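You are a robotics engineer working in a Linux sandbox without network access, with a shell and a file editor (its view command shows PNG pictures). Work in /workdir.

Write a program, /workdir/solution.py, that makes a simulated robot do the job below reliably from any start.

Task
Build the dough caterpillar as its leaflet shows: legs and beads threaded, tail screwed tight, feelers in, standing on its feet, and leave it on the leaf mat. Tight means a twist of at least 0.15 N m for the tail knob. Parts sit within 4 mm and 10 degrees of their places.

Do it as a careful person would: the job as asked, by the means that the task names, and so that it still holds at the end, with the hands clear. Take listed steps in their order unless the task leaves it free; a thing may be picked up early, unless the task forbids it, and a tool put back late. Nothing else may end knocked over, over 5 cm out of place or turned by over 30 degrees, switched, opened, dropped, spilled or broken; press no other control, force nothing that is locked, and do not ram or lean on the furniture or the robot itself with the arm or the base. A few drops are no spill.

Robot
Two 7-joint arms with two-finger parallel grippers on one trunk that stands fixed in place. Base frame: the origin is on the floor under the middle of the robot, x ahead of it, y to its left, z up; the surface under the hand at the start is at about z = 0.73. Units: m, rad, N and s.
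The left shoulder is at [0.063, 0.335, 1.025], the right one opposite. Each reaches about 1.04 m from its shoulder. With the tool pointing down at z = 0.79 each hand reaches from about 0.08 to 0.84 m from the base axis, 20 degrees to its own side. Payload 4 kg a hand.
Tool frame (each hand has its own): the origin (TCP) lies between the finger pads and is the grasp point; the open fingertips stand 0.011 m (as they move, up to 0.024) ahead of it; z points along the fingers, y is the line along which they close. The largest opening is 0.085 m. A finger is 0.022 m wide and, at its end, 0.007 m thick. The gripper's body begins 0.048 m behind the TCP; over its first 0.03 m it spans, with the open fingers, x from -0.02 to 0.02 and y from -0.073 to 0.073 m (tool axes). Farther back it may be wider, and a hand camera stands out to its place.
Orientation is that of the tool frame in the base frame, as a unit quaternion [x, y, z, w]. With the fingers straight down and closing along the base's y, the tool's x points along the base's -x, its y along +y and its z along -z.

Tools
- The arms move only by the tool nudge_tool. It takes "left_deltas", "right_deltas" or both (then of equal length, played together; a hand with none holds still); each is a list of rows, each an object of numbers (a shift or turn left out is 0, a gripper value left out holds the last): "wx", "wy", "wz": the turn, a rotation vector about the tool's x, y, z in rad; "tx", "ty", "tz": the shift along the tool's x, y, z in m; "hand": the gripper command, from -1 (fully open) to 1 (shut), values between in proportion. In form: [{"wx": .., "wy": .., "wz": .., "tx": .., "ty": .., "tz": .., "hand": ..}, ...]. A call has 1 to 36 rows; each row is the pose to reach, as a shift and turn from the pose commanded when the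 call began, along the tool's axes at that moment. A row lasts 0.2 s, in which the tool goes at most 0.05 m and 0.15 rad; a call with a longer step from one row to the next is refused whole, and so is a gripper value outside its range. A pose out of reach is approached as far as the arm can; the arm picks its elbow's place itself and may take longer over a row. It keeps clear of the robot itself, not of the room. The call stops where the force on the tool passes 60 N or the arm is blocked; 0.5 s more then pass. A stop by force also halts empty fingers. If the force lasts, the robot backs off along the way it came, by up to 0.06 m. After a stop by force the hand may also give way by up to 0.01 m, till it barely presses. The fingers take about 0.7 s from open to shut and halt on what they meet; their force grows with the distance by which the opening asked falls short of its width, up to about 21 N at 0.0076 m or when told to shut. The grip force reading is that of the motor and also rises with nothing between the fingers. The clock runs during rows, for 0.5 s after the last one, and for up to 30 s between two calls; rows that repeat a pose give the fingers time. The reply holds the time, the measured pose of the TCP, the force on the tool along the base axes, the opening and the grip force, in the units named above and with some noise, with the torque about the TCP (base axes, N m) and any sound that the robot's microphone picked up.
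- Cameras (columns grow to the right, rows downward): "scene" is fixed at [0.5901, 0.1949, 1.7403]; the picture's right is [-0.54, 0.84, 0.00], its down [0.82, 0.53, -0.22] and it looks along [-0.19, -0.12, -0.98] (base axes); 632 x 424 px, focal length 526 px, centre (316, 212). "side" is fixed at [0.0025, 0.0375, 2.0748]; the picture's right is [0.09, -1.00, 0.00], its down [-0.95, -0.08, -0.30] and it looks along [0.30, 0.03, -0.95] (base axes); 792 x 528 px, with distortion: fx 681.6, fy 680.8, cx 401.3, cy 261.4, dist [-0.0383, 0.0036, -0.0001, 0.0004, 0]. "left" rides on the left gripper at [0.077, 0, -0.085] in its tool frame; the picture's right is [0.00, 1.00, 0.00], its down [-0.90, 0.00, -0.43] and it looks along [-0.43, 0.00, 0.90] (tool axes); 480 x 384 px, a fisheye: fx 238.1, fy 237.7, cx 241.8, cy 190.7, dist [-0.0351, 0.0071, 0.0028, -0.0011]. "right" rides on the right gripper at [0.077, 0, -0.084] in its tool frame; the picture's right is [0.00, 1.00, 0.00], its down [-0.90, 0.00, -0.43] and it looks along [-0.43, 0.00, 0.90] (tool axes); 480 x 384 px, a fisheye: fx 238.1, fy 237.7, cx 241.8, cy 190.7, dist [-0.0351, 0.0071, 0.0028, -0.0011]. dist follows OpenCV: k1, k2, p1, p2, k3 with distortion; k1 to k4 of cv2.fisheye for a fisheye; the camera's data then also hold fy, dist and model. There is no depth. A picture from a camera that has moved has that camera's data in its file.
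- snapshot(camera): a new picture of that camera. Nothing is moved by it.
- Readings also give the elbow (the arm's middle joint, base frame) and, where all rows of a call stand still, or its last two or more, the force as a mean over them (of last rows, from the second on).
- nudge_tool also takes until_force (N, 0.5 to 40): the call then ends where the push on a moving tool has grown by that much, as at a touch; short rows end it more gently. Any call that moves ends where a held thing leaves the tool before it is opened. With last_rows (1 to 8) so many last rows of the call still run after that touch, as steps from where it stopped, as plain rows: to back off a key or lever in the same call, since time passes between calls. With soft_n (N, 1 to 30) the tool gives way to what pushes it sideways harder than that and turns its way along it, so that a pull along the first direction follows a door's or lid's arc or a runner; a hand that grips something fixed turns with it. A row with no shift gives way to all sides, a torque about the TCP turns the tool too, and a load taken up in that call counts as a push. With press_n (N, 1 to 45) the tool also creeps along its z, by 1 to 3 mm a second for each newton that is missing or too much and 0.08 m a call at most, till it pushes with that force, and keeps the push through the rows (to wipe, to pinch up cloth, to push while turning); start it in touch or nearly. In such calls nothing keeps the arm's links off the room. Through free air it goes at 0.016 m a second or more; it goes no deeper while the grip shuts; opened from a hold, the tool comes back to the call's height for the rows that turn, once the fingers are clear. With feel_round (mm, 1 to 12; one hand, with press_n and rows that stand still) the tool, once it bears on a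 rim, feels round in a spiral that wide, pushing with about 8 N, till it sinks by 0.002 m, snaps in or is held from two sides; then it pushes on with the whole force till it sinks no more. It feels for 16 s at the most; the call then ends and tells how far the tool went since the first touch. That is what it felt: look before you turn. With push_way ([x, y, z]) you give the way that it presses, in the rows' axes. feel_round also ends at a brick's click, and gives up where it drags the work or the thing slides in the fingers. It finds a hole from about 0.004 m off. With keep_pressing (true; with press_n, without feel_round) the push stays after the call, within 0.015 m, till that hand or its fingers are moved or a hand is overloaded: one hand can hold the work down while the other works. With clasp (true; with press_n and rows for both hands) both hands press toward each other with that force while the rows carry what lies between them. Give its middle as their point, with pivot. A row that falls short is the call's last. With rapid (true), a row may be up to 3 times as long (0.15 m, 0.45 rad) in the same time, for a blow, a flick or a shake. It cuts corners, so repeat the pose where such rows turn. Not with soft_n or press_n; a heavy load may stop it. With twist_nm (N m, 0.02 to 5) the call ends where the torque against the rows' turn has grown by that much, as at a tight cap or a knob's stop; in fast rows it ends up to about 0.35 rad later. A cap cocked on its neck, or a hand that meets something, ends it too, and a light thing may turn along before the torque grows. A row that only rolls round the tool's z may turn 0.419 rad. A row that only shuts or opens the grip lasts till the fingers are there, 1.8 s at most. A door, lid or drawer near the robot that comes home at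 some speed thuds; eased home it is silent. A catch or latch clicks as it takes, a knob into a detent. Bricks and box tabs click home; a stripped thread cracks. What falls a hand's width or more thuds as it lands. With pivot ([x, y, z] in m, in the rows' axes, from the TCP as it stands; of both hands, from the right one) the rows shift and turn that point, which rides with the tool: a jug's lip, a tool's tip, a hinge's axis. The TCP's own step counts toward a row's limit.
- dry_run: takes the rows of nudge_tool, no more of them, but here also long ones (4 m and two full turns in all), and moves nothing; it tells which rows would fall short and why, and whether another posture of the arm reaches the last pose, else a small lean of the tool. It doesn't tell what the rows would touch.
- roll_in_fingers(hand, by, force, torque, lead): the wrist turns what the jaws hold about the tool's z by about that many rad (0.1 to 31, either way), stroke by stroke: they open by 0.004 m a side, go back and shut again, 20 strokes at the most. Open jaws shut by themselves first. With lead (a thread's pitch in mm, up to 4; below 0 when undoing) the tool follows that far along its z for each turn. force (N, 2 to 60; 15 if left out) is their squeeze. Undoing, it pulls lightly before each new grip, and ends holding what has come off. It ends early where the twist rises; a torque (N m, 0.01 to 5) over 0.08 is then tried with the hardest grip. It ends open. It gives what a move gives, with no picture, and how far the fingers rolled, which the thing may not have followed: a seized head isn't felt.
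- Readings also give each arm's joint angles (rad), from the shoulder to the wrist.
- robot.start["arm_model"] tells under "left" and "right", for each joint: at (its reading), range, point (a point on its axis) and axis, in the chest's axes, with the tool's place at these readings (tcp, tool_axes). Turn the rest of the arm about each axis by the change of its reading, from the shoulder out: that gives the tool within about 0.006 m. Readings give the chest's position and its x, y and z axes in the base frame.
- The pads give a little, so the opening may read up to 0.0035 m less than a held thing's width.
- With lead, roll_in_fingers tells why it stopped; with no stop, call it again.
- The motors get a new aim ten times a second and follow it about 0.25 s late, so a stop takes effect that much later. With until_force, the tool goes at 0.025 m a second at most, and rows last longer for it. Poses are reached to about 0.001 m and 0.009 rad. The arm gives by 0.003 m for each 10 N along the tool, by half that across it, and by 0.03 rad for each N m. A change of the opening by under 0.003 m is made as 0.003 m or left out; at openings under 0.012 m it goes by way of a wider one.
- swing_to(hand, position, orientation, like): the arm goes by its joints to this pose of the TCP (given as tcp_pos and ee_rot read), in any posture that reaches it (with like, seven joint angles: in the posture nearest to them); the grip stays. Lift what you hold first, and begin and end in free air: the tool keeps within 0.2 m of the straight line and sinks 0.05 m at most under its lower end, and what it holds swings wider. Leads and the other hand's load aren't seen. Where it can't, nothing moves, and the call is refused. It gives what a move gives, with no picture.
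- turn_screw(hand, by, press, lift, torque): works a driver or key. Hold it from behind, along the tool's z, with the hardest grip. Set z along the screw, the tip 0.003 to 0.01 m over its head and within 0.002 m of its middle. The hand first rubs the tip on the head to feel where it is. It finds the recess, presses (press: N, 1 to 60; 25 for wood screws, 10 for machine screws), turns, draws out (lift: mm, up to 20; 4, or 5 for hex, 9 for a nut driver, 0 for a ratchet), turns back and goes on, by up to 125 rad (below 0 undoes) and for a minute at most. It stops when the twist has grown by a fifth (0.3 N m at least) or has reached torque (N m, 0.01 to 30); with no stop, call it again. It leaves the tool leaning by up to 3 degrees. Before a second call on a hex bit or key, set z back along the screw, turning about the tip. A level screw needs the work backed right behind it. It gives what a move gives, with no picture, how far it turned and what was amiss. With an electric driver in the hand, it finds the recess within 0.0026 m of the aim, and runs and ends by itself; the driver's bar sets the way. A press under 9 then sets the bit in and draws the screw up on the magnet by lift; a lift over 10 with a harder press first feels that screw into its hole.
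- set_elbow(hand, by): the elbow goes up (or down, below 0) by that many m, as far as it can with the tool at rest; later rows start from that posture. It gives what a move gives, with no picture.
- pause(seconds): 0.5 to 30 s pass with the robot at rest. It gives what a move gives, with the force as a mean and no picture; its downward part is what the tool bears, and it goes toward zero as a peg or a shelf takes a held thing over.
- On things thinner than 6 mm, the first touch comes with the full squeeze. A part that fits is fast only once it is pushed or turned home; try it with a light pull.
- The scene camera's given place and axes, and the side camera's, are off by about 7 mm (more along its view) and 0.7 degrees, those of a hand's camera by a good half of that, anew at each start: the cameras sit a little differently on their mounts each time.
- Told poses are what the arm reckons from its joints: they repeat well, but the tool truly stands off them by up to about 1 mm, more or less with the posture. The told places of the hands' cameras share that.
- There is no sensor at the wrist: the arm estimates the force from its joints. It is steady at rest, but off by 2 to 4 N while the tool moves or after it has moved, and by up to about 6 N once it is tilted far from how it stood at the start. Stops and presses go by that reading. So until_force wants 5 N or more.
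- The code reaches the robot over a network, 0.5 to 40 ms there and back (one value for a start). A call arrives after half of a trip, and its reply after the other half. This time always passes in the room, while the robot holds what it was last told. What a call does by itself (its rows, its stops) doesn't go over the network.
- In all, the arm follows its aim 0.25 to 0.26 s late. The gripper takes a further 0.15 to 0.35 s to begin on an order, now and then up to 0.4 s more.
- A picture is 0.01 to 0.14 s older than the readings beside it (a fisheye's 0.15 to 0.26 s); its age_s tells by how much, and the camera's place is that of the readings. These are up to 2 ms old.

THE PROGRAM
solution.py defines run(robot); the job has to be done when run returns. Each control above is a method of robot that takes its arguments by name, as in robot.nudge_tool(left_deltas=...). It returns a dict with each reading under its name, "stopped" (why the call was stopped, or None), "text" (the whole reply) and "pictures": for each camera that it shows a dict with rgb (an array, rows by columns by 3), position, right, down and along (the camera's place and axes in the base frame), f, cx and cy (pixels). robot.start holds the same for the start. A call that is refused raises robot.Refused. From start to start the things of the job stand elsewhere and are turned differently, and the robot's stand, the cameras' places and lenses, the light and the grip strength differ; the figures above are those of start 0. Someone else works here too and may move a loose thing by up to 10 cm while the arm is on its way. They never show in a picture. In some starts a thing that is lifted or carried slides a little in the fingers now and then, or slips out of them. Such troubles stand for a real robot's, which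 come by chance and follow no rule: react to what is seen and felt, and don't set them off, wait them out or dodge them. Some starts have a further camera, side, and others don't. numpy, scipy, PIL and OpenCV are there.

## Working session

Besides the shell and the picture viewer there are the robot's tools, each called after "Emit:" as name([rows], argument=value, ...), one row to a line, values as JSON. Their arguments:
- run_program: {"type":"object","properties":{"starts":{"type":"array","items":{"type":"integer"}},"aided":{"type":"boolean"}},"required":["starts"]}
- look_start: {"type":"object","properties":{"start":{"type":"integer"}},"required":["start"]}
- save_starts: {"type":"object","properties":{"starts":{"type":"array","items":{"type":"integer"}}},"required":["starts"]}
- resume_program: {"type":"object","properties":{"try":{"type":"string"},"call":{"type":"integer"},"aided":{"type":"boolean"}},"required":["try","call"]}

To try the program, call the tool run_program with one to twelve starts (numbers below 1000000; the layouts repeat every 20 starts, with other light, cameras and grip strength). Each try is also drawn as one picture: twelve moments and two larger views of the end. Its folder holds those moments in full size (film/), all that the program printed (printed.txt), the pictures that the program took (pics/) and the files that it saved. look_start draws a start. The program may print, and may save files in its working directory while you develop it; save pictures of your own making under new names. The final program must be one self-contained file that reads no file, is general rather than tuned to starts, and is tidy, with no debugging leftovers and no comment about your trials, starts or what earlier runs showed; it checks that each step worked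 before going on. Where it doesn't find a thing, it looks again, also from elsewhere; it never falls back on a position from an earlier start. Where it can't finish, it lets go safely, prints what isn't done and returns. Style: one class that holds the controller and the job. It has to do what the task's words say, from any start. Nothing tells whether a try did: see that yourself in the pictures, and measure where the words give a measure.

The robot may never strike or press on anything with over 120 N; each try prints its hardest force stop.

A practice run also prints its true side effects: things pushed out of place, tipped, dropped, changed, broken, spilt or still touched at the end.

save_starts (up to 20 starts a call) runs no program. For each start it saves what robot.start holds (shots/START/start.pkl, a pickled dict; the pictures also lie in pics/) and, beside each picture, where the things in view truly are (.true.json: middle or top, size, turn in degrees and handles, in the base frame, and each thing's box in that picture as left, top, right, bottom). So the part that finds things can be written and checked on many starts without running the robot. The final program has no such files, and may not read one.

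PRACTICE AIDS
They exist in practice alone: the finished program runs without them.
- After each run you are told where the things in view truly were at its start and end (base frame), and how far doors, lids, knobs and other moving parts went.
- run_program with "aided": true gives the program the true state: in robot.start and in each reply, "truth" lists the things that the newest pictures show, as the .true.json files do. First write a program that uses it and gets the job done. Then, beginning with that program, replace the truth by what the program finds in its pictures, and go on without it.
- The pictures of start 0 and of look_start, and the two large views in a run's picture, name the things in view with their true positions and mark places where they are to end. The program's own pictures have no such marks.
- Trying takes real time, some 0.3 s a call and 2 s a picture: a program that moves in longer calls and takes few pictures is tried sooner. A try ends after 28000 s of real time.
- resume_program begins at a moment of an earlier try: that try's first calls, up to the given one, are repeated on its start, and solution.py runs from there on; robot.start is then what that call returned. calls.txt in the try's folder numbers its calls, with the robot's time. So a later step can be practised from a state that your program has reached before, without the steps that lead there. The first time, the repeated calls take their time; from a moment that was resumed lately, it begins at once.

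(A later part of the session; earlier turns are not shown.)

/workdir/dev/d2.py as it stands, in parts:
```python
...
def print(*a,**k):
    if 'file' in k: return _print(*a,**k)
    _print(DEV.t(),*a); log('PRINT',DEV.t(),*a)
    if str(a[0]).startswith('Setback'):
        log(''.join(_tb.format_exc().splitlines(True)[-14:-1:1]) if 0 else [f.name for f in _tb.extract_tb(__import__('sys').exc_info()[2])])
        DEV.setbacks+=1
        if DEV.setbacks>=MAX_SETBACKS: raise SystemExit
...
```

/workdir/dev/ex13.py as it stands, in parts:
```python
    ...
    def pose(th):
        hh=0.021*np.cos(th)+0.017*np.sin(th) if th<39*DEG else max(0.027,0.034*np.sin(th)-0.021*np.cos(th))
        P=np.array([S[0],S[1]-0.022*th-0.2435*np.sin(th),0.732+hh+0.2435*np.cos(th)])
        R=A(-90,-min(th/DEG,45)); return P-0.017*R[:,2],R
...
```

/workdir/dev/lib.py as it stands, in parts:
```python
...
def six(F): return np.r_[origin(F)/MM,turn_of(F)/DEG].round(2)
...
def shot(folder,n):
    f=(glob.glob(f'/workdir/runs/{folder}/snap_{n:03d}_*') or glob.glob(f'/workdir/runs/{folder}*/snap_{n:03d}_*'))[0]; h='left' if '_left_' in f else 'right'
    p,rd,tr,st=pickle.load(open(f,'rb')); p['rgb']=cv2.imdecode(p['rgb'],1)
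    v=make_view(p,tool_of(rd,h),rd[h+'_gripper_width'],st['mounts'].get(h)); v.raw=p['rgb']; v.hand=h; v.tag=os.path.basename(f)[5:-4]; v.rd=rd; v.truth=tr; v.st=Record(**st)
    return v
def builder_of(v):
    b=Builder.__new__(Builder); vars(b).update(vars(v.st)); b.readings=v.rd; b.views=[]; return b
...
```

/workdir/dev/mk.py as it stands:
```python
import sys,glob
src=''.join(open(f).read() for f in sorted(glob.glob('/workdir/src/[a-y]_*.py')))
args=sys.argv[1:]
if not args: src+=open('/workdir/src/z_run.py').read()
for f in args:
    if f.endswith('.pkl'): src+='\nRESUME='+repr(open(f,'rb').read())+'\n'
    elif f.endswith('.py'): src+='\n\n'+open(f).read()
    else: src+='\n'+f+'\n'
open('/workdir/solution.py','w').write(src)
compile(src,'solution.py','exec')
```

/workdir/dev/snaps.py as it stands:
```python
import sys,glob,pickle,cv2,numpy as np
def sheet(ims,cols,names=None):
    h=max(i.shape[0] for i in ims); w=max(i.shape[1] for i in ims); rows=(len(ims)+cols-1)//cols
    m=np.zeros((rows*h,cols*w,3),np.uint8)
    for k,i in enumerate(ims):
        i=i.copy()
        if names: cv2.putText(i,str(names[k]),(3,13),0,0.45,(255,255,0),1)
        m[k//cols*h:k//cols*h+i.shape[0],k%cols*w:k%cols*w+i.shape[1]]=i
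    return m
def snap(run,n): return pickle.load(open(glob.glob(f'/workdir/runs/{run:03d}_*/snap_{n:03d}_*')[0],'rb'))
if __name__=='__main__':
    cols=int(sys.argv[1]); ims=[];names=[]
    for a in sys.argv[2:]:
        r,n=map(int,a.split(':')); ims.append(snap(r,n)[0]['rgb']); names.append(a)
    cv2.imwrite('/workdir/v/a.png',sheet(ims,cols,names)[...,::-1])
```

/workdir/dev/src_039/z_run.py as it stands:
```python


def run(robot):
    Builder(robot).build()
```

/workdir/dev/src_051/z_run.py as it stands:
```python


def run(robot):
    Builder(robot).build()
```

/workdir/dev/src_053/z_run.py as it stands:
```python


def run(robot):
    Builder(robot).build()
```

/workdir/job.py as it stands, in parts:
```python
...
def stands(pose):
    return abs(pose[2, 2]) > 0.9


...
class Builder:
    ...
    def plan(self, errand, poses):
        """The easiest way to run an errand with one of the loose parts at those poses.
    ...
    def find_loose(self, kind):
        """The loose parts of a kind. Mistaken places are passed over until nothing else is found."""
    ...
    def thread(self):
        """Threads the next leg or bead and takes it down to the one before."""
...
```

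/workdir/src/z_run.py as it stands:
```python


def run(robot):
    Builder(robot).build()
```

```bash
cd /workdir; cat > dev/t66.py <<'E'
exec(open('dev/lib.py').read())
vs=[shot('053_start35',59),shot('053_start35',60)]
b=builder_of(vs[1]); b.views=vs; b.tried=[]; b.mistaken=[]; b.weak=0
class Stop(Exception): pass
def fetch(e,poses):
    p=b.plan(e,poses); G=p.pose@p.grip
    print(p.hand,round(p.cost,1),round(p.toll,1),six(p.pose),'grasp',six(G),'end',six(p.end)); raise Stop
b.fetch=fetch
poses=b.find_loose('leg'); print(len(poses),b.count)
for sub in ([p for p in poses if not stands(p)],):
    b.find_loose=lambda k:sub
    b.count=3
    try: b.thread()
    except Stop: pass
E
python3 dev/t66.py; timeout 400 python3 dev/t9.py 1 2 2>&1 | tail -12
```

```text
2 3
right 4.6 1.7 [ 353.32 -226.62  764.    112.43   26.66 -112.43] grasp [ 353.32 -226.62  776.    175.14   41.53   -0.  ] end [484.46 -99.73 841.    69.38  69.22 -69.38]
1 SHIFTr90 T Lr/2.9 Br/1.8 Or/2.4 Ll|1.0>B Lr/1.8 Rr/1.5 Br/2.0 Lr|1.9 Ol|1.0 Kr|1.1 Fl|0.7 Fl|1.9 32
2 SHIFTr90 T Lr/2.3 Br/1.7 Or/1.6 Lr|1.3>B Lr/1.8 Rr/1.5 Br/1.9 Ll|1.4>B Ll|1.3 Ol|0.9 Kr|1.1 Fl|0.6 Fl|1.9 35
```

```bash
cd /workdir; rm -rf dev/src_056; cp -r src dev/src_056; python3 dev/mk.py dev/d2.py
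```

```text
(no output)
```

Emit:
run_program(starts=[40,41,42,43,44,45,47,48,50,51,54,55], aided=true)

```text
start 40: the program ran to its end; ended at 1183 s after 732 calls; force stops 0; side effects: none; picture: runs/056_start40/film.png
truly, at the start (base frame, m): leaf mat top [0.535, 0.04, 0.732], turned -90.0 degrees; caterpillar head middle [0.524, -0.005, 0.864], turned -6.0 degrees; leg piece middle [0.357, 0.102, 0.735], turned -11.0 degrees; dough bead middle [0.356, -0.029, 0.748], turned 95.0 degrees; dough bead middle [0.44, 0.284, 0.748], turned 97.0 degrees; leg piece middle [0.337, -0.226, 0.735], turned -5.0 degrees; dough bead middle [0.379, -0.119, 0.748], turned 86.0 degrees; dough bead middle [0.315, 0.179, 0.748], turned 64.0 degrees; leg piece middle [0.366, 0.314, 0.735], turned -172.0 degrees; dough bead middle [0.504, -0.218, 0.748], turned 91.0 degrees; feeler middle [0.559, 0.361, 0.765], turned 104.0 degrees; feeler middle [0.571, 0.314, 0.765], turned 104.0 degrees; tail knob middle [0.619, -0.203, 0.747], turned -69.0 degrees; feeler block middle [0.565, 0.338, 0.741], turned -76.0 degrees; door lever middle [0.088, 0.522, 1.021], turned to -0.0 degrees (shut 0.0, open 40.0)
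truly, at the end (base frame, m): leaf mat top [0.535, 0.04, 0.732], turned -90.0 degrees; caterpillar head middle [0.533, 0.051, 0.765], turned -177.0 degrees; leg piece middle [0.532, 0.137, 0.756], turned -74.0 degrees; dough bead middle [0.534, -0.004, 0.764], turned 1.0 degrees; dough bead middle [0.535, -0.05, 0.764], turned -179.0 degrees; leg piece middle [0.534, -0.027, 0.756], turned -91.0 degrees; dough bead middle [0.533, 0.032, 0.764], turned 1.0 degrees; dough bead middle [0.532, 0.114, 0.764], turned 1.0 degrees; leg piece middle [0.533, 0.055, 0.756], turned -93.0 degrees; dough bead middle [0.533, 0.078, 0.764], turned 1.0 degrees; feeler middle [0.544, 0.165, 0.803], turned 31.0 degrees; feeler middle [0.52, 0.165, 0.803], turned 91.0 degrees; tail knob middle [0.535, -0.084, 0.765], turned -179.0 degrees; feeler block middle [0.565, 0.337, 0.741], turned -76.0 degrees; heart middle [0.467, -0.383, 0.739], turned -80.0 degrees; door lever middle [0.088, 0.522, 1.021], turned to -0.0 degrees (shut 0.0, open 40.0)
truly, parts that move: door lever turns from 0 (shut) to 40 (open) degrees: -0 at the start, -0 to -0 on the way, -0 at the end; gift box left inner wall turns from 90 (shut) to 0 (open) degrees: 0 at the start, 0 to 0 on the way, 0 at the end
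[429s c257] Setback: stopped in row 5 (left hand): the held thing left the tool; the commanded pose is now the measured one.
[473s c289] Setback: stopped in row 4 (left hand): the held thing left the tool; the commanded pose is now the measured one.
[1183s c732] The caterpillar is built and stands on the mat.

start 41: the program ran to its end; ended at 1188 s after 710 calls; force stops 0; side effects: none; picture: runs/056_start41/film.png
truly, at the start (base frame, m): leaf mat top [0.535, 0.04, 0.732], turned -90.0 degrees; caterpillar head middle [0.506, 0.079, 0.864], turned 24.0 degrees; leg piece middle [0.355, 0.091, 0.735], turned -37.0 degrees; dough bead middle [0.316, 0.009, 0.748], turned 88.0 degrees; dough bead middle [0.558, 0.318, 0.748], turned 84.0 degrees; leg piece middle [0.346, -0.2, 0.735], turned 35.0 degrees; dough bead middle [0.377, -0.03, 0.748], turned 90.0 degrees; dough bead middle [0.331, 0.192, 0.748], turned 122.0 degrees; leg piece middle [0.451, 0.362, 0.735], turned 134.0 degrees; dough bead middle [0.376, -0.114, 0.748], turned 100.0 degrees; feeler middle [0.624, 0.358, 0.765], turned 108.0 degrees; feeler middle [0.638, 0.312, 0.765], turned 108.0 degrees; tail knob middle [0.605, -0.236, 0.747], turned -98.0 degrees; door lever middle [0.088, 0.522, 1.021], turned to -0.0 degrees (shut 0.0, open 40.0); feeler block middle [0.631, 0.335, 0.741], turned -72.0 degrees; dough caterpillar leaflet middle [0.763, 0.049, 0.863], turned -92.0 degrees
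truly, at the end (base frame, m): leaf mat top [0.535, 0.04, 0.732], turned -90.0 degrees; caterpillar head middle [0.538, 0.049, 0.766], turned 177.0 degrees; leg piece middle [0.539, 0.135, 0.756], turned 87.0 degrees; dough bead middle [0.539, 0.112, 0.765], turned -1.0 degrees; dough bead middle [0.535, -0.052, 0.764], turned 179.0 degrees; leg piece middle [0.536, -0.029, 0.756], turned 92.0 degrees; dough bead middle [0.537, 0.03, 0.764], turned -1.0 degrees; dough bead middle [0.537, -0.006, 0.764], turned -1.0 degrees; leg piece middle [0.538, 0.053, 0.756], turned 89.0 degrees; dough bead middle [0.538, 0.076, 0.764], turned -1.0 degrees; feeler middle [0.532, 0.163, 0.804], turned 119.0 degrees; feeler middle [0.418, 0.168, 0.737], turned 88.0 degrees; tail knob middle [0.535, -0.086, 0.765], turned -2.0 degrees; feeler block middle [0.639, 0.337, 0.741], turned -68.0 degrees; heart middle [0.467, -0.383, 0.739], turned -80.0 degrees; door lever middle [0.088, 0.522, 1.021], turned to -0.0 degrees (shut 0.0, open 40.0)
truly, parts that move: door lever turns from 0 (shut) to 40 (open) degrees: -0 at the start, -0 to -0 on the way, -0 at the end; gift box left inner wall turns from 90 (shut) to 0 (open) degrees: 0 at the start, 0 to 0 on the way, 0 at the end
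[494s c305] Setback: the right hand doesn't get hold of its part.
[683s c439] Setback: the left hand has lost its part.
[1069s c641] Setback: stopped in row 6 (left hand): the held thing left the tool; the commanded pose is now the measured one.
[1128s c686] Setback: there is no safe way to take the feeler.
[1138s c690] Setback: there is no safe way to take the feeler.
[1148s c694] Setback: there is no safe way to take the feeler.
[1158s c698] Setback: there is no safe way to take the feeler.
[1168s c702] Setback: there is no safe way to take the feeler.
[1178s c706] Setback: there is no safe way to take the feeler.
stuck
given up

start 42: the program ran to its end; ended at 1165 s after 694 calls; force stops 0; side effects: none; picture: runs/056_start42/film.png
truly, at the start (base frame, m): leaf mat top [0.535, 0.04, 0.732], turned -90.0 degrees; caterpillar head middle [0.541, 0.079, 0.864], turned -8.0 degrees; leg piece middle [0.334, 0.08, 0.735], turned -29.0 degrees; dough bead middle [0.357, -0.003, 0.748], turned 88.0 degrees; dough bead middle [0.479, 0.336, 0.748], turned 81.0 degrees; leg piece middle [0.375, -0.221, 0.735], turned 36.0 degrees; dough bead middle [0.356, -0.12, 0.748], turned 98.0 degrees; dough bead middle [0.338, 0.176, 0.748], turned 116.0 degrees; leg piece middle [0.394, 0.342, 0.735], turned -177.0 degrees; dough bead middle [0.478, -0.215, 0.748], turned 120.0 degrees; feeler middle [0.584, 0.366, 0.765], turned 56.0 degrees; feeler middle [0.557, 0.326, 0.765], turned 56.0 degrees; tail knob middle [0.632, -0.224, 0.747], turned -92.0 degrees; door lever middle [0.089, 0.522, 1.021], turned to -0.0 degrees (shut 0.0, open 40.0); feeler block middle [0.571, 0.346, 0.741], turned -124.0 degrees; dough caterpillar leaflet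 middle [0.768, 0.087, 0.863], turned -92.0 degrees
truly, at the end (base frame, m): caterpillar head middle [0.537, 0.048, 0.766], turned 179.0 degrees; leg piece middle [0.538, 0.134, 0.756], turned 93.0 degrees; dough bead middle [0.537, 0.111, 0.765], turned -1.0 degrees; dough bead middle [0.535, -0.052, 0.764], turned -1.0 degrees; leg piece middle [0.537, 0.053, 0.756], turned 87.0 degrees; dough bead middle [0.537, 0.03, 0.764], turned -1.0 degrees; dough bead middle [0.536, -0.006, 0.764], turned -1.0 degrees; leg piece middle [0.536, -0.029, 0.756], turned 89.0 degrees; dough bead middle [0.537, 0.076, 0.765], turned 180.0 degrees; feeler middle [0.553, 0.162, 0.803], turned 29.0 degrees; feeler middle [0.529, 0.162, 0.804], turned 59.0 degrees; tail knob middle [0.535, -0.087, 0.765], turned -2.0 degrees; feeler block middle [0.571, 0.346, 0.741], turned -124.0 degrees; heart middle [0.467, -0.383, 0.739], turned -80.0 degrees; door lever middle [0.089, 0.522, 1.021], turned to -0.0 degrees (shut 0.0, open 40.0); flower middle [0.56, -0.395, 0.739], turned -55.0 degrees
truly, parts that move: door lever turns from 0 (shut) to 40 (open) degrees: -0 at the start, -0 to -0 on the way, -0 at the end
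[267s c154] Setback: the right hand doesn't get hold of its part.
[1165s c694] The caterpillar is built and stands on the mat.

start 43: the program ran to its end; ended at 1624 s after 923 calls; force stops 0; side effects: grub orange2 on the floor; picture: runs/056_start43/film.png
truly, at the start (base frame, m): leaf mat top [0.535, 0.04, 0.732], turned -90.0 degrees; caterpillar head middle [0.51, 0.088, 0.864], turned 32.0 degrees; leg piece middle [0.346, 0.119, 0.735], turned -33.0 degrees; dough bead middle [0.373, -0.008, 0.748], turned 86.0 degrees; dough bead middle [0.433, 0.289, 0.748], turned 83.0 degrees; leg piece middle [0.337, -0.159, 0.735], turned 57.0 degrees; dough bead middle [0.318, -0.075, 0.748], turned 72.0 degrees; dough bead middle [0.333, 0.206, 0.748], turned 95.0 degrees; leg piece middle [0.461, 0.396, 0.735], turned 145.0 degrees; dough bead middle [0.496, -0.23, 0.748], turned 83.0 degrees; feeler middle [0.595, 0.376, 0.765], turned 61.0 degrees; feeler middle [0.571, 0.334, 0.765], turned 61.0 degrees; tail knob middle [0.595, -0.222, 0.747], turned -113.0 degrees; feeler block middle [0.583, 0.355, 0.741], turned -119.0 degrees; door lever middle [0.089, 0.522, 1.021], turned to -0.0 degrees (shut 0.0, open 40.0); dough caterpillar leaflet middle [0.754, 0.058, 0.863], turned -90.0 degrees
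truly, at the end (base frame, m): leaf mat top [0.535, 0.04, 0.732], turned -90.0 degrees; caterpillar head middle [0.49, 0.102, 0.864], turned -83.0 degrees; leg piece middle [0.491, 0.092, 0.861], turned -82.0 degrees; dough bead middle [0.49, 0.101, 0.802], turned -57.0 degrees; dough bead middle [0.489, 0.101, 0.838], turned -63.0 degrees; leg piece middle [0.491, 0.092, 0.779], turned -83.0 degrees; dough bead middle [0.489, 0.101, 0.884], turned -38.0 degrees; dough bead middle [0.489, 0.101, 0.92], turned 105.0 degrees; leg piece middle [0.49, 0.092, 0.943], turned -89.0 degrees; dough bead middle [0.136, 0.248, 0.02], turned -51.0 degrees; feeler middle [0.595, 0.376, 0.765], turned 61.0 degrees; feeler middle [0.571, 0.334, 0.765], turned 61.0 degrees; tail knob middle [0.595, -0.222, 0.747], turned -113.0 degrees; feeler block middle [0.583, 0.355, 0.741], turned -119.0 degrees; heart middle [0.467, -0.383, 0.739], turned -80.0 degrees; door lever middle [0.089, 0.522, 1.021], turned to -0.0 degrees (shut 0.0, open 40.0)
truly, parts that move: door lever turns from 0 (shut) to 40 (open) degrees: -0 at the start, -0 to -0 on the way, -0 at the end
[326s c190] Setback: the right hand has lost its part.
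[371s c216] Setback: the left hand doesn't get hold of its part.
[662s c395] Setback: the left hand doesn't get hold of its part.
[952s c563] Setback: no loose orange is to be seen.
[1020s c599] Setback: no loose orange is to be seen.
[1088s c635] Setback: no loose orange is to be seen.
[1154s c671] Setback: no loose orange is to be seen.
[1220s c707] Setback: no loose orange is to be seen.
[1287s c743] Setback: no loose orange is to be seen.
[1354s c779] Setback: no loose orange is to be seen.
[1421s c815] Setback: no loose orange is to be seen.
[1489s c851] Setback: no loose orange is to be seen.
[1556s c887] Setback: no loose orange is to be seen.
[1624s c923] Setback: no loose orange is to be seen.
given up

start 44: the program ran to its end; ended at 1134 s after 671 calls; force stops 0; side effects: none; picture: runs/056_start44/film.png
truly, at the start (base frame, m): leaf mat top [0.535, 0.04, 0.732], turned -90.0 degrees; caterpillar head middle [0.561, 0.043, 0.864], turned 21.0 degrees; leg piece middle [0.339, 0.095, 0.735], turned -24.0 degrees; dough bead middle [0.372, -0.008, 0.748], turned 96.0 degrees; dough bead middle [0.489, 0.296, 0.748], turned 128.0 degrees; leg piece middle [0.392, -0.221, 0.735], turned 44.0 degrees; dough bead middle [0.306, -0.021, 0.748], turned 83.0 degrees; dough bead middle [0.334, 0.174, 0.748], turned 92.0 degrees; leg piece middle [0.375, 0.336, 0.735], turned 165.0 degrees; dough bead middle [0.47, -0.227, 0.748], turned 90.0 degrees; feeler middle [0.624, 0.34, 0.765], turned 88.0 degrees; feeler middle [0.622, 0.292, 0.765], turned 88.0 degrees; tail knob middle [0.569, -0.213, 0.747], turned -55.0 degrees; door lever middle [0.089, 0.522, 1.021], turned to -0.0 degrees (shut 0.0, open 40.0); feeler block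 middle [0.623, 0.316, 0.741], turned -92.0 degrees; dough caterpillar leaflet middle [0.757, -0.057, 0.863], turned -94.0 degrees
truly, at the end (base frame, m): leaf mat top [0.535, 0.04, 0.732], turned -90.0 degrees; caterpillar head middle [0.535, 0.047, 0.765], turned -174.0 degrees; leg piece middle [0.535, -0.031, 0.756], turned -99.0 degrees; dough bead middle [0.535, 0.11, 0.764], turned 0.0 degrees; dough bead middle [0.535, 0.074, 0.764], turned 0.0 degrees; leg piece middle [0.535, 0.133, 0.756], turned -83.0 degrees; dough bead middle [0.535, 0.028, 0.764], turned 0.0 degrees; dough bead middle [0.535, -0.008, 0.764], turned 0.0 degrees; leg piece middle [0.535, 0.051, 0.756], turned -90.0 degrees; dough bead middle [0.535, -0.054, 0.764], turned 2.0 degrees; feeler middle [0.547, 0.161, 0.803], turned 60.0 degrees; feeler middle [0.524, 0.16, 0.803], turned 91.0 degrees; tail knob middle [0.535, -0.088, 0.765], turned 180.0 degrees; feeler block middle [0.623, 0.316, 0.741], turned -93.0 degrees; dough caterpillar leaflet middle [0.757, -0.057, 0.863], turned -94.0 degrees; heart middle [0.467, -0.383, 0.739], turned -80.0 degrees
truly, parts that move: door lever turns from 0 (shut) to 40 (open) degrees: -0 at the start, -0 to -0 on the way, -0 at the end
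[315s c182] Setback: the right hand doesn't get hold of its part.
[1134s c671] The caterpillar is built and stands on the mat.

start 45: the program ran to its end; ended at 1101 s after 646 calls; force stops 0; side effects: none; picture: runs/056_start45/film.png
truly, at the start (base frame, m): leaf mat top [0.535, 0.04, 0.732], turned -90.0 degrees; caterpillar head middle [0.525, 0.09, 0.864], turned -6.0 degrees; leg piece middle [0.367, 0.065, 0.735], turned 1.0 degrees; dough bead middle [0.351, -0.018, 0.748], turned 110.0 degrees; dough bead middle [0.458, 0.341, 0.748], turned 78.0 degrees; leg piece middle [0.376, -0.237, 0.735], turned 27.0 degrees; dough bead middle [0.346, -0.099, 0.748], turned 89.0 degrees; dough bead middle [0.388, 0.196, 0.748], turned 96.0 degrees; leg piece middle [0.369, 0.286, 0.735], turned 154.0 degrees; dough bead middle [0.458, -0.247, 0.748], turned 81.0 degrees; feeler middle [0.599, 0.34, 0.765], turned 90.0 degrees; feeler middle [0.599, 0.292, 0.765], turned 90.0 degrees; tail knob middle [0.595, -0.234, 0.747], turned -56.0 degrees; door lever middle [0.089, 0.522, 1.021], turned to -0.0 degrees (shut 0.0, open 40.0); feeler block middle [0.599, 0.316, 0.741], turned -90.0 degrees
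truly, at the end (base frame, m): leaf mat top [0.535, 0.04, 0.732], turned -90.0 degrees; caterpillar head middle [0.535, 0.049, 0.765], turned 3.0 degrees; leg piece middle [0.535, 0.135, 0.756], turned 94.0 degrees; dough bead middle [0.535, 0.112, 0.764], turned -180.0 degrees; dough bead middle [0.535, -0.052, 0.764], turned 0.0 degrees; leg piece middle [0.535, -0.029, 0.756], turned 27.0 degrees; dough bead middle [0.535, 0.03, 0.765], turned 0.0 degrees; dough bead middle [0.535, -0.006, 0.764], turned 0.0 degrees; leg piece middle [0.535, 0.053, 0.756], turned 89.0 degrees; dough bead middle [0.535, 0.076, 0.764], turned -180.0 degrees; feeler middle [0.546, 0.162, 0.803], turned 60.0 degrees; feeler middle [0.523, 0.163, 0.803], turned 90.0 degrees; tail knob middle [0.535, -0.087, 0.765], turned -180.0 degrees; feeler block middle [0.599, 0.316, 0.741], turned -90.0 degrees; heart middle [0.467, -0.383, 0.739], turned -80.0 degrees; dough caterpillar leaflet middle [0.768, -0.026, 0.863], turned -90.0 degrees
truly, parts that move: door lever turns from 0 (shut) to 40 (open) degrees: -0 at the start, -0 to -0 on the way, -0 at the end
[1101s c646] The caterpillar is built and stands on the mat.

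start 47: the program ran to its end; ended at 1108 s after 658 calls; force stops 0; side effects: grub red1 broken; picture: runs/056_start47/film.png
truly, at the start (base frame, m): leaf mat top [0.535, 0.04, 0.732], turned -90.0 degrees; caterpillar head middle [0.524, 0.039, 0.864], turned 35.0 degrees; leg piece middle [0.345, 0.095, 0.735], turned -29.0 degrees; dough bead middle [0.35, -0.016, 0.748], turned 113.0 degrees; dough bead middle [0.443, 0.315, 0.748], turned 81.0 degrees; leg piece middle [0.49, -0.287, 0.735], turned 25.0 degrees; dough bead middle [0.316, -0.095, 0.748], turned 92.0 degrees; dough bead middle [0.351, 0.207, 0.748], turned 99.0 degrees; leg piece middle [0.366, 0.306, 0.735], turned 146.0 degrees; dough bead middle [0.487, -0.198, 0.748], turned 91.0 degrees; feeler middle [0.529, 0.36, 0.765], turned 126.0 degrees; feeler middle [0.557, 0.321, 0.765], turned 126.0 degrees; tail knob middle [0.589, -0.235, 0.747], turned -81.0 degrees; door lever middle [0.089, 0.522, 1.021], turned to -0.0 degrees (shut 0.0, open 40.0); feeler block middle [0.543, 0.34, 0.741], turned -54.0 degrees; dough caterpillar leaflet middle [0.764, 0.068, 0.863], turned -91.0 degrees
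truly, at the end (base frame, m): leaf mat top [0.535, 0.04, 0.732], turned -90.0 degrees; caterpillar head middle [0.534, 0.053, 0.765], turned -179.0 degrees; leg piece middle [0.535, 0.138, 0.756], turned -95.0 degrees; dough bead middle [0.534, 0.115, 0.765], turned 0.0 degrees; dough bead middle [0.533, -0.048, 0.764], turned 0.0 degrees; leg piece middle [0.534, -0.026, 0.756], turned -91.0 degrees; dough bead middle [0.534, 0.033, 0.764], turned 180.0 degrees; dough bead middle [0.534, -0.003, 0.764], turned 0.0 degrees; leg piece middle [0.534, 0.056, 0.756], turned -85.0 degrees; dough bead middle [0.534, 0.079, 0.764], turned 0.0 degrees; feeler middle [0.548, 0.166, 0.802], turned 60.0 degrees; feeler middle [0.525, 0.167, 0.803], turned 120.0 degrees; tail knob middle [0.534, -0.083, 0.765], turned 180.0 degrees; feeler block middle [0.543, 0.34, 0.741], turned -54.0 degrees; heart middle [0.467, -0.383, 0.739], turned -80.0 degrees; door lever middle [0.089, 0.522, 1.021], turned to -0.0 degrees (shut 0.0, open 40.0)
truly, parts that move: door lever turns from 0 (shut) to 40 (open) degrees: -0 at the start, -0 to -0 on the way, -0 at the end
[442s c264] Setback: the right hand doesn't get hold of its part.
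[1108s c658] The caterpillar is built and stands on the mat.

start 48: the program ran to its end; ended at 1206 s after 716 calls; force stops 0; side effects: none; picture: runs/056_start48/film.png
truly, at the start (base frame, m): leaf mat top [0.535, 0.04, 0.732], turned -90.0 degrees; caterpillar head middle [0.531, 0.04, 0.864], turned -3.0 degrees; leg piece middle [0.355, 0.08, 0.735], turned 3.0 degrees; dough bead middle [0.361, -0.015, 0.748], turned 123.0 degrees; dough bead middle [0.432, 0.281, 0.748], turned 87.0 degrees; leg piece middle [0.433, -0.276, 0.735], turned 13.0 degrees; dough bead middle [0.335, -0.104, 0.748], turned 110.0 degrees; dough bead middle [0.368, 0.198, 0.748], turned 116.0 degrees; leg piece middle [0.402, 0.37, 0.735], turned 139.0 degrees; dough bead middle [0.516, -0.269, 0.748], turned 89.0 degrees; feeler middle [0.558, 0.349, 0.765], turned 88.0 degrees; feeler middle [0.557, 0.301, 0.765], turned 88.0 degrees; tail knob middle [0.641, -0.242, 0.747], turned -87.0 degrees; door lever middle [0.088, 0.522, 1.021], turned to -0.0 degrees (shut 0.0, open 40.0); dough caterpillar leaflet middle [0.757, 0.093, 0.863], turned -88.0 degrees; feeler block middle [0.558, 0.325, 0.741], turned -92.0 degrees
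truly, at the end (base frame, m): leaf mat top [0.535, 0.04, 0.732], turned -90.0 degrees; caterpillar head middle [0.535, 0.049, 0.766], turned 179.0 degrees; leg piece middle [0.537, 0.135, 0.756], turned 90.0 degrees; dough bead middle [0.536, 0.112, 0.765], turned -1.0 degrees; dough bead middle [0.534, -0.051, 0.765], turned -1.0 degrees; leg piece middle [0.536, 0.053, 0.756], turned 95.0 degrees; dough bead middle [0.535, 0.03, 0.765], turned -1.0 degrees; dough bead middle [0.535, -0.005, 0.765], turned -1.0 degrees; leg piece middle [0.534, -0.028, 0.756], turned 48.0 degrees; dough bead middle [0.536, 0.076, 0.765], turned -1.0 degrees; feeler middle [0.553, 0.162, 0.803], turned 30.0 degrees; feeler middle [0.529, 0.163, 0.804], turned 89.0 degrees; tail knob middle [0.533, -0.086, 0.766], turned -1.0 degrees; feeler block middle [0.557, 0.325, 0.741], turned -91.0 degrees; heart middle [0.467, -0.383, 0.739], turned -80.0 degrees; door lever middle [0.088, 0.522, 1.021], turned to -0.0 degrees (shut 0.0, open 40.0)
truly, parts that move: door lever turns from 0 (shut) to 40 (open) degrees: -0 at the start, -0 to -0 on the way, -0 at the end
[383s c223] Setback: the right hand doesn't get hold of its part.
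[1206s c716] The caterpillar is built and stands on the mat.

start 50: the program ran to its end; ended at 1146 s after 666 calls; force stops 0; side effects: none; picture: runs/056_start50/film.png
truly, at the start (base frame, m): leaf mat top [0.535, 0.04, 0.732], turned -90.0 degrees; caterpillar head middle [0.552, 0.071, 0.864], turned -5.0 degrees; leg piece middle [0.331, 0.081, 0.735], turned -32.0 degrees; dough bead middle [0.366, -0.007, 0.748], turned 101.0 degrees; dough bead middle [0.443, 0.335, 0.748], turned 92.0 degrees; leg piece middle [0.359, -0.243, 0.735], turned -10.0 degrees; dough bead middle [0.324, -0.095, 0.748], turned 115.0 degrees; dough bead middle [0.368, 0.172, 0.748], turned 117.0 degrees; leg piece middle [0.35, 0.307, 0.735], turned -175.0 degrees; dough bead middle [0.511, -0.273, 0.748], turned 103.0 degrees; feeler middle [0.536, 0.383, 0.765], turned 78.0 degrees; feeler middle [0.526, 0.336, 0.765], turned 78.0 degrees; tail knob middle [0.573, -0.211, 0.747], turned -93.0 degrees; feeler block middle [0.531, 0.36, 0.741], turned -102.0 degrees; door lever middle [0.089, 0.522, 1.021], turned to -0.0 degrees (shut 0.0, open 40.0)
truly, at the end (base frame, m): leaf mat top [0.535, 0.04, 0.732], turned -90.0 degrees; caterpillar head middle [0.538, 0.05, 0.766], turned 178.0 degrees; leg piece middle [0.539, 0.136, 0.756], turned 77.0 degrees; dough bead middle [0.539, 0.113, 0.765], turned -1.0 degrees; dough bead middle [0.536, -0.05, 0.764], turned 179.0 degrees; leg piece middle [0.538, 0.054, 0.756], turned 86.0 degrees; dough bead middle [0.537, 0.031, 0.765], turned -1.0 degrees; dough bead middle [0.537, -0.005, 0.765], turned -1.0 degrees; leg piece middle [0.536, -0.027, 0.756], turned 99.0 degrees; dough bead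 middle [0.538, 0.077, 0.765], turned -1.0 degrees; feeler middle [0.555, 0.163, 0.802], turned 59.0 degrees; feeler middle [0.532, 0.164, 0.804], turned 89.0 degrees; tail knob middle [0.535, -0.085, 0.766], turned -1.0 degrees; feeler block middle [0.53, 0.361, 0.741], turned -102.0 degrees; heart middle [0.467, -0.383, 0.739], turned -80.0 degrees; door lever middle [0.089, 0.522, 1.021], turned to -0.0 degrees (shut 0.0, open 40.0)
truly, parts that move: door lever turns from 0 (shut) to 40 (open) degrees: -0 at the start, -0 to -0 on the way, -0 at the end; gift box left inner wall turns from 90 (shut) to 0 (open) degrees: 0 at the start, 0 to 0 on the way, 0 at the end
[1146s c666] The caterpillar is built and stands on the mat.

start 51: the program ran to its end; ended at 1181 s after 703 calls; force stops 0; side effects: none; picture: runs/056_start51/film.png
truly, at the start (base frame, m): leaf mat top [0.535, 0.04, 0.732], turned -90.0 degrees; caterpillar head middle [0.489, 0.009, 0.864], turned -15.0 degrees; leg piece middle [0.346, 0.099, 0.735], turned -34.0 degrees; dough bead middle [0.365, -0.009, 0.748], turned 80.0 degrees; dough bead middle [0.466, 0.312, 0.748], turned 71.0 degrees; leg piece middle [0.371, -0.189, 0.735], turned 37.0 degrees; dough bead middle [0.372, -0.089, 0.748], turned 100.0 degrees; dough bead middle [0.334, 0.204, 0.748], turned 69.0 degrees; leg piece middle [0.336, 0.33, 0.735], turned 172.0 degrees; dough bead middle [0.483, -0.26, 0.748], turned 59.0 degrees; feeler middle [0.572, 0.332, 0.765], turned 119.0 degrees; feeler middle [0.595, 0.29, 0.765], turned 119.0 degrees; tail knob middle [0.579, -0.233, 0.747], turned -91.0 degrees; feeler block middle [0.584, 0.311, 0.741], turned -61.0 degrees
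truly, at the end (base frame, m): caterpillar head middle [0.54, 0.048, 0.766], turned 178.0 degrees; leg piece middle [0.543, 0.134, 0.756], turned 92.0 degrees; dough bead middle [0.542, 0.111, 0.765], turned -2.0 degrees; dough bead middle [0.537, -0.052, 0.765], turned -2.0 degrees; leg piece middle [0.54, 0.053, 0.756], turned 87.0 degrees; dough bead middle [0.539, 0.03, 0.765], turned -2.0 degrees; dough bead middle [0.538, -0.006, 0.765], turned -2.0 degrees; leg piece middle [0.538, -0.029, 0.756], turned 87.0 degrees; dough bead middle [0.541, 0.076, 0.765], turned -2.0 degrees; feeler middle [0.561, 0.161, 0.802], turned 88.0 degrees; feeler middle [0.537, 0.162, 0.805], turned 118.0 degrees; tail knob middle [0.536, -0.087, 0.766], turned -2.0 degrees; feeler block middle [0.583, 0.311, 0.741], turned -61.0 degrees; heart middle [0.467, -0.383, 0.739], turned -80.0 degrees; dough caterpillar leaflet middle [0.767, -0.067, 0.863], turned -88.0 degrees; door lever middle [0.089, 0.522, 1.021], turned to -0.0 degrees (shut 0.0, open 40.0)
truly, parts that move: door lever turns from 0 (shut) to 40 (open) degrees: -0 at the start, -0 to -0 on the way, -0 at the end
[285s c163] Setback: the right hand has lost its part.
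[1181s c703] The caterpillar is built and stands on the mat.

start 54: the program ran to its end; ended at 1350 s after 776 calls; force stops 0; side effects: none; picture: runs/056_start54/film.png
truly, at the start (base frame, m): leaf mat top [0.535, 0.04, 0.732], turned -90.0 degrees; caterpillar head middle [0.552, 0.055, 0.864], turned 25.0 degrees; leg piece middle [0.357, 0.092, 0.735], turned -5.0 degrees; dough bead middle [0.325, 0.004, 0.748], turned 70.0 degrees; dough bead middle [0.486, 0.286, 0.748], turned 105.0 degrees; leg piece middle [0.333, -0.187, 0.735], turned -2.0 degrees; dough bead middle [0.379, -0.088, 0.748], turned 70.0 degrees; dough bead middle [0.348, 0.171, 0.748], turned 77.0 degrees; leg piece middle [0.375, 0.364, 0.735], turned 146.0 degrees; dough bead middle [0.542, -0.273, 0.748], turned 81.0 degrees; feeler middle [0.593, 0.334, 0.765], turned 69.0 degrees; feeler middle [0.576, 0.289, 0.765], turned 69.0 degrees; tail knob middle [0.658, -0.213, 0.747], turned -72.0 degrees; feeler block middle [0.584, 0.311, 0.741], turned -111.0 degrees; door lever middle [0.089, 0.522, 1.021], turned to -0.0 degrees (shut 0.0, open 40.0)
truly, at the end (base frame, m): leaf mat top [0.535, 0.04, 0.732], turned -90.0 degrees; caterpillar head middle [0.491, 0.099, 0.864], turned 1.0 degrees; leg piece middle [0.5, 0.1, 0.779], turned 1.0 degrees; dough bead middle [0.491, 0.098, 0.802], turned -18.0 degrees; dough bead middle [0.487, 0.286, 0.748], turned 105.0 degrees; leg piece middle [0.333, -0.187, 0.735], turned -2.0 degrees; dough bead middle [0.49, 0.098, 0.884], turned 76.0 degrees; dough bead middle [0.089, 0.166, 0.067], turned -173.0 degrees; leg piece middle [0.501, 0.099, 0.861], turned 1.0 degrees; dough bead middle [0.491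, 0.099, 0.838], turned 140.0 degrees; feeler middle [0.593, 0.334, 0.765], turned 69.0 degrees; feeler middle [0.576, 0.289, 0.765], turned 69.0 degrees; tail knob middle [0.658, -0.213, 0.747], turned -72.0 degrees; feeler block middle [0.584, 0.311, 0.741], turned -111.0 degrees; heart middle [0.467, -0.383, 0.739], turned -80.0 degrees; door lever middle [0.089, 0.522, 1.021], turned to -0.0 degrees (shut 0.0, open 40.0)
truly, parts that move: door lever turns from 0 (shut) to 40 (open) degrees: -0 at the start, -0 to -0 on the way, -0 at the end; gift box left inner wall turns from 90 (shut) to 0 (open) degrees: 0 at the start, 0 to 0 on the way, 0 at the end; gift box left lid wing turns from 90 (shut) to 0 (open) degrees: 0 at the start, 0 to 0 on the way, 0 at the end
[267s c155] Setback: the left hand doesn't get hold of its part.
[490s c293] Setback: the right hand doesn't get hold of its part.
[590s c366] Setback: the left hand has lost its part.
[663s c406] Setback: no loose blue is to be seen.
[730s c442] Setback: no loose blue is to be seen.
[796s c478] Setback: no loose blue is to be seen.
[876s c519] Setback: the blue is no longer where it was.
[953s c560] Setback: no loose blue is to be seen.
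[1020s c596] Setback: no loose blue is to be seen.
[1086s c632] Setback: no loose blue is to be seen.
[1153s c668] Setback: no loose blue is to be seen.
[1218s c704] Setback: no loose blue is to be seen.
[1284s c740] Setback: no loose blue is to be seen.
[1350s c776] Setback: no loose blue is to be seen.
given up

start 55: the program ran to its end; ended at 1085 s after 632 calls; force stops 0; side effects: none; picture: runs/056_start55/film.png
truly, at the start (base frame, m): leaf mat top [0.535, 0.04, 0.732], turned -90.0 degrees; caterpillar head middle [0.54, 0.095, 0.864], turned -17.0 degrees; leg piece middle [0.361, 0.121, 0.735], turned -34.0 degrees; dough bead middle [0.357, 0.011, 0.748], turned 78.0 degrees; dough bead middle [0.458, 0.29, 0.748], turned 68.0 degrees; leg piece middle [0.37, -0.215, 0.735], turned 30.0 degrees; dough bead middle [0.35, -0.102, 0.748], turned 110.0 degrees; dough bead middle [0.342, 0.213, 0.748], turned 83.0 degrees; leg piece middle [0.377, 0.342, 0.735], turned 145.0 degrees; dough bead middle [0.489, -0.233, 0.748], turned 80.0 degrees; feeler middle [0.545, 0.356, 0.765], turned 88.0 degrees; feeler middle [0.543, 0.308, 0.765], turned 88.0 degrees; tail knob middle [0.614, -0.201, 0.747], turned -74.0 degrees; feeler block middle [0.544, 0.332, 0.741], turned -92.0 degrees; dough caterpillar leaflet middle [0.754, 0.096, 0.863], turned -89.0 degrees; door lever middle [0.089, 0.522, 1.021], turned to -0.0 degrees (shut 0.0, open 40.0)
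truly, at the end (base frame, m): leaf mat top [0.535, 0.04, 0.732], turned -90.0 degrees; caterpillar head middle [0.537, 0.05, 0.765], turned 178.0 degrees; leg piece middle [0.536, -0.028, 0.756], turned 107.0 degrees; dough bead middle [0.537, 0.112, 0.764], turned 0.0 degrees; dough bead middle [0.536, -0.051, 0.764], turned -1.0 degrees; leg piece middle [0.537, 0.135, 0.756], turned 74.0 degrees; dough bead middle [0.536, 0.031, 0.764], turned -1.0 degrees; dough bead middle [0.536, -0.005, 0.764], turned -1.0 degrees; leg piece middle [0.537, 0.053, 0.756], turned 93.0 degrees; dough bead middle [0.537, 0.076, 0.764], turned 0.0 degrees; feeler middle [0.552, 0.163, 0.803], turned 0.0 degrees; feeler middle [0.529, 0.164, 0.803], turned 90.0 degrees; tail knob middle [0.535, -0.086, 0.765], turned 0.0 degrees; feeler block middle [0.544, 0.332, 0.741], turned -92.0 degrees; heart middle [0.467, -0.383, 0.739], turned -80.0 degrees; door lever middle [0.089, 0.522, 1.021], turned to -0.0 degrees (shut 0.0, open 40.0)
truly, parts that move: door lever turns from 0 (shut) to 40 (open) degrees: -0 at the start, -0 to -0 on the way, -0 at the end
[1085s c632] The caterpillar is built and stands on the mat.
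```

```bash
cd /workdir; cat dev/t56.py; python3 dev/t56.py 056
```

```text
import glob,re,sys
for d in sorted(glob.glob(f'runs/{sys.argv[1]}_start*'),key=lambda s:int(s.split('start')[1])):
    L=open(d+'/log.txt').read().split('\n'); out=[]; kind=None; S=0
    for l in L:
        m=re.match(r'\s+plan (\w+) (\w+) cost ([\d.inf]+) toll ([\d.inf]+) .* lean (\d+) to \[\s*(\S+)\s+(\S+)\s+(\S+?)\s*\]',l)
        if m: kind=m[1]; lean=m[5]; cost=m[3]; aside=float(m[8])<900
        m=re.match(r'\s+force \[(\d+)s c\d+\] (\w+) ([\d.]+) ([\d.]+)',l)
        if m:
            if kind=='leg': S=float(m[3]); out.append(f'LEG')
            else: out.append(f'{kind[:2]}{m[2][0]}/{lean}{">" if aside else ""}:{float(m[3]):.2f}@{float(m[4])*1000:.1f}')
        if l.startswith('PRINT'):
            out.append('SLIP' if 'left the tool' in l else 'weak' if 'get hold' in l else 'moved' if 'no longer' in l else 'LOST' if 'lost' in l else l[15:50])
    print(d[5:],'S',S,' '.join(out)); print()
056_start40 S 37.07 LEG LEG LEG blr/40:1.00@41.1 orr/40:1.37@41.6 LEG SLIP LEG SLIP LEG rer/40:1.17@41.1 blr/40:1.20@41.6 LEG orl/0:1.67@40.7 knr/0:36.73@31.7 fel/0>:18.03@14.7 fel/0>:17.97@14.7 32] The caterpillar is built and st

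056_start41 S 39.0 LEG blr/40:1.43@41.0 orr/40:0.70@41.4 LEG LEG rer/40:1.40@41.4 blr/40:0.43@41.0 weak blr/40:1.53@40.7 LEG orl/0:0.97@41.4 LOST orl/0:1.03@41.4 knr/0:38.67@31.5 fel/0>:19.43@14.8 SLIP fel/0>:17.63@14.4 86] Setback: there is no safe way t 90] Setback: there is no safe way t 94] Setback: there is no safe way t 98] Setback: there is no safe way t 02] Setback: there is no safe way t 06] Setback: there is no safe way t

056_start42 S 31.93 LEG blr/40:1.27@41.5 orr/40:0.03@41.3 weak orr/40:1.53@40.8 LEG LEG rer/40:0.97@41.3 blr/40:1.47@41.3 LEG LEG orl/0:1.10@41.3 knr/0:31.47@31.9 fel/0>:19.50@14.9 fel/0>:20.37@14.9 94] The caterpillar is built and st

056_start43 S 44.53 LEG LEG blr/40:0.63@41.5 orr/40:0.60@41.3 LOST orl/40:0.53@41.5 weak orl/40:1.40@40.8 LEG LEG rer/40:0.77@40.8 bll/40:0.37@41.5 weak bll/0>:1.23@40.8 blr/40:0.57@41.3 LEG 3] Setback: no loose orange is to b 99] Setback: no loose orange is to  35] Setback: no loose orange is to  71] Setback: no loose orange is to  07] Setback: no loose orange is to  43] Setback: no loose orange is to  79] Setback: no loose orange is to  15] Setback: no loose orange is to  51] Setback: no loose orange is to  87] Setback: no loose orange is to  23] Setback: no loose orange is to 

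056_start44 S 27.93 LEG LEG blr/40:1.13@41.5 orr/40:0.33@42.0 weak orl/40:1.43@40.8 LEG rer/40:1.30@41.3 bll/40:0.97@41.5 LEG orr/0:1.10@41.5 knr/0:28.07@31.9 fel/0>:17.47@14.9 fel/0>:17.33@14.9 71] The caterpillar is built and st

056_start45 S 36.1 LEG blr/40:0.90@41.3 orr/40:0.83@41.6 LEG LEG rer/40:1.40@41.3 bll/40:1.07@41.3 LEG orl/0:0.77@41.3 knr/0:35.93@32.0 fel/0>:19.50@14.0 fel/0>:20.80@14.9 46] The caterpillar is built and st

056_start47 S 43.9 LEG blr/40:1.30@40.9 orr/40:1.70@40.3 LEG LEG rer/40:0.03@41.5 weak rer/40:1.63@40.9 bll/40:1.63@40.0 LEG orl/0:1.27@40.0 knr/0:44.00@31.6 fel/0>:28.80@14.8 fel/0>:27.07@14.8 58] The caterpillar is built and st

056_start48 S 29.0 LEG blr/40:1.10@41.6 orr/40:0.57@41.2 LEG LEG weak LEG LEG LEG rer/40:0.93@41.2 bll/40:1.30@41.6 LEG orl/0:0.90@41.6 knr/0:28.70@32.0 fel/0>:18.07@14.8 fel/0>:18.10@14.8 16] The caterpillar is built and st

056_start50 S 35.8 LEG blr/40:0.70@41.3 orr/40:0.60@41.6 LEG LEG rer/40:1.40@41.3 blr/40:1.10@41.6 LEG LEG orl/0:1.40@41.3 knr/0:35.47@32.0 fel/0>:17.93@14.9 fel/0>:20.93@14.9 66] The caterpillar is built and st

056_start51 S 28.1 LEG blr/40:1.20@41.7 orr/40:1.13@41.7 LOST orr/52:0.67@41.7 LEG LEG rer/40:1.13@41.7 bll/40:0.63@41.1 LEG LEG orl/0:0.90@41.1 knr/0:27.47@32.1 fel/0>:17.63@14.7 fel/0>:17.70@14.7 03] The caterpillar is built and st

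056_start54 S 30.03 LEG blr/40:0.93@41.3 orl/40:0.53@41.6 weak orr/40:1.33@40.6 LEG LEG rer/40:0.10@40.6 weak rer/40:1.43@39.7 bll/40:0.77@41.3 LOST 6] Setback: no loose blue is to be  2] Setback: no loose blue is to be  8] Setback: no loose blue is to be  moved 0] Setback: no loose blue is to be  96] Setback: no loose blue is to be 32] Setback: no loose blue is to be 68] Setback: no loose blue is to be 04] Setback: no loose blue is to be 40] Setback: no loose blue is to be 76] Setback: no loose blue is to be

056_start55 S 29.87 LEG LEG blr/40:0.93@40.3 orr/40:1.20@40.8 LEG rer/40:1.47@40.3 bll/40:1.80@40.3 LEG orl/0:1.60@40.3 knr/0:29.77@31.7 fel/0>:17.23@13.9 fel/0>:19.33@14.9 32] The caterpillar is built and st
```

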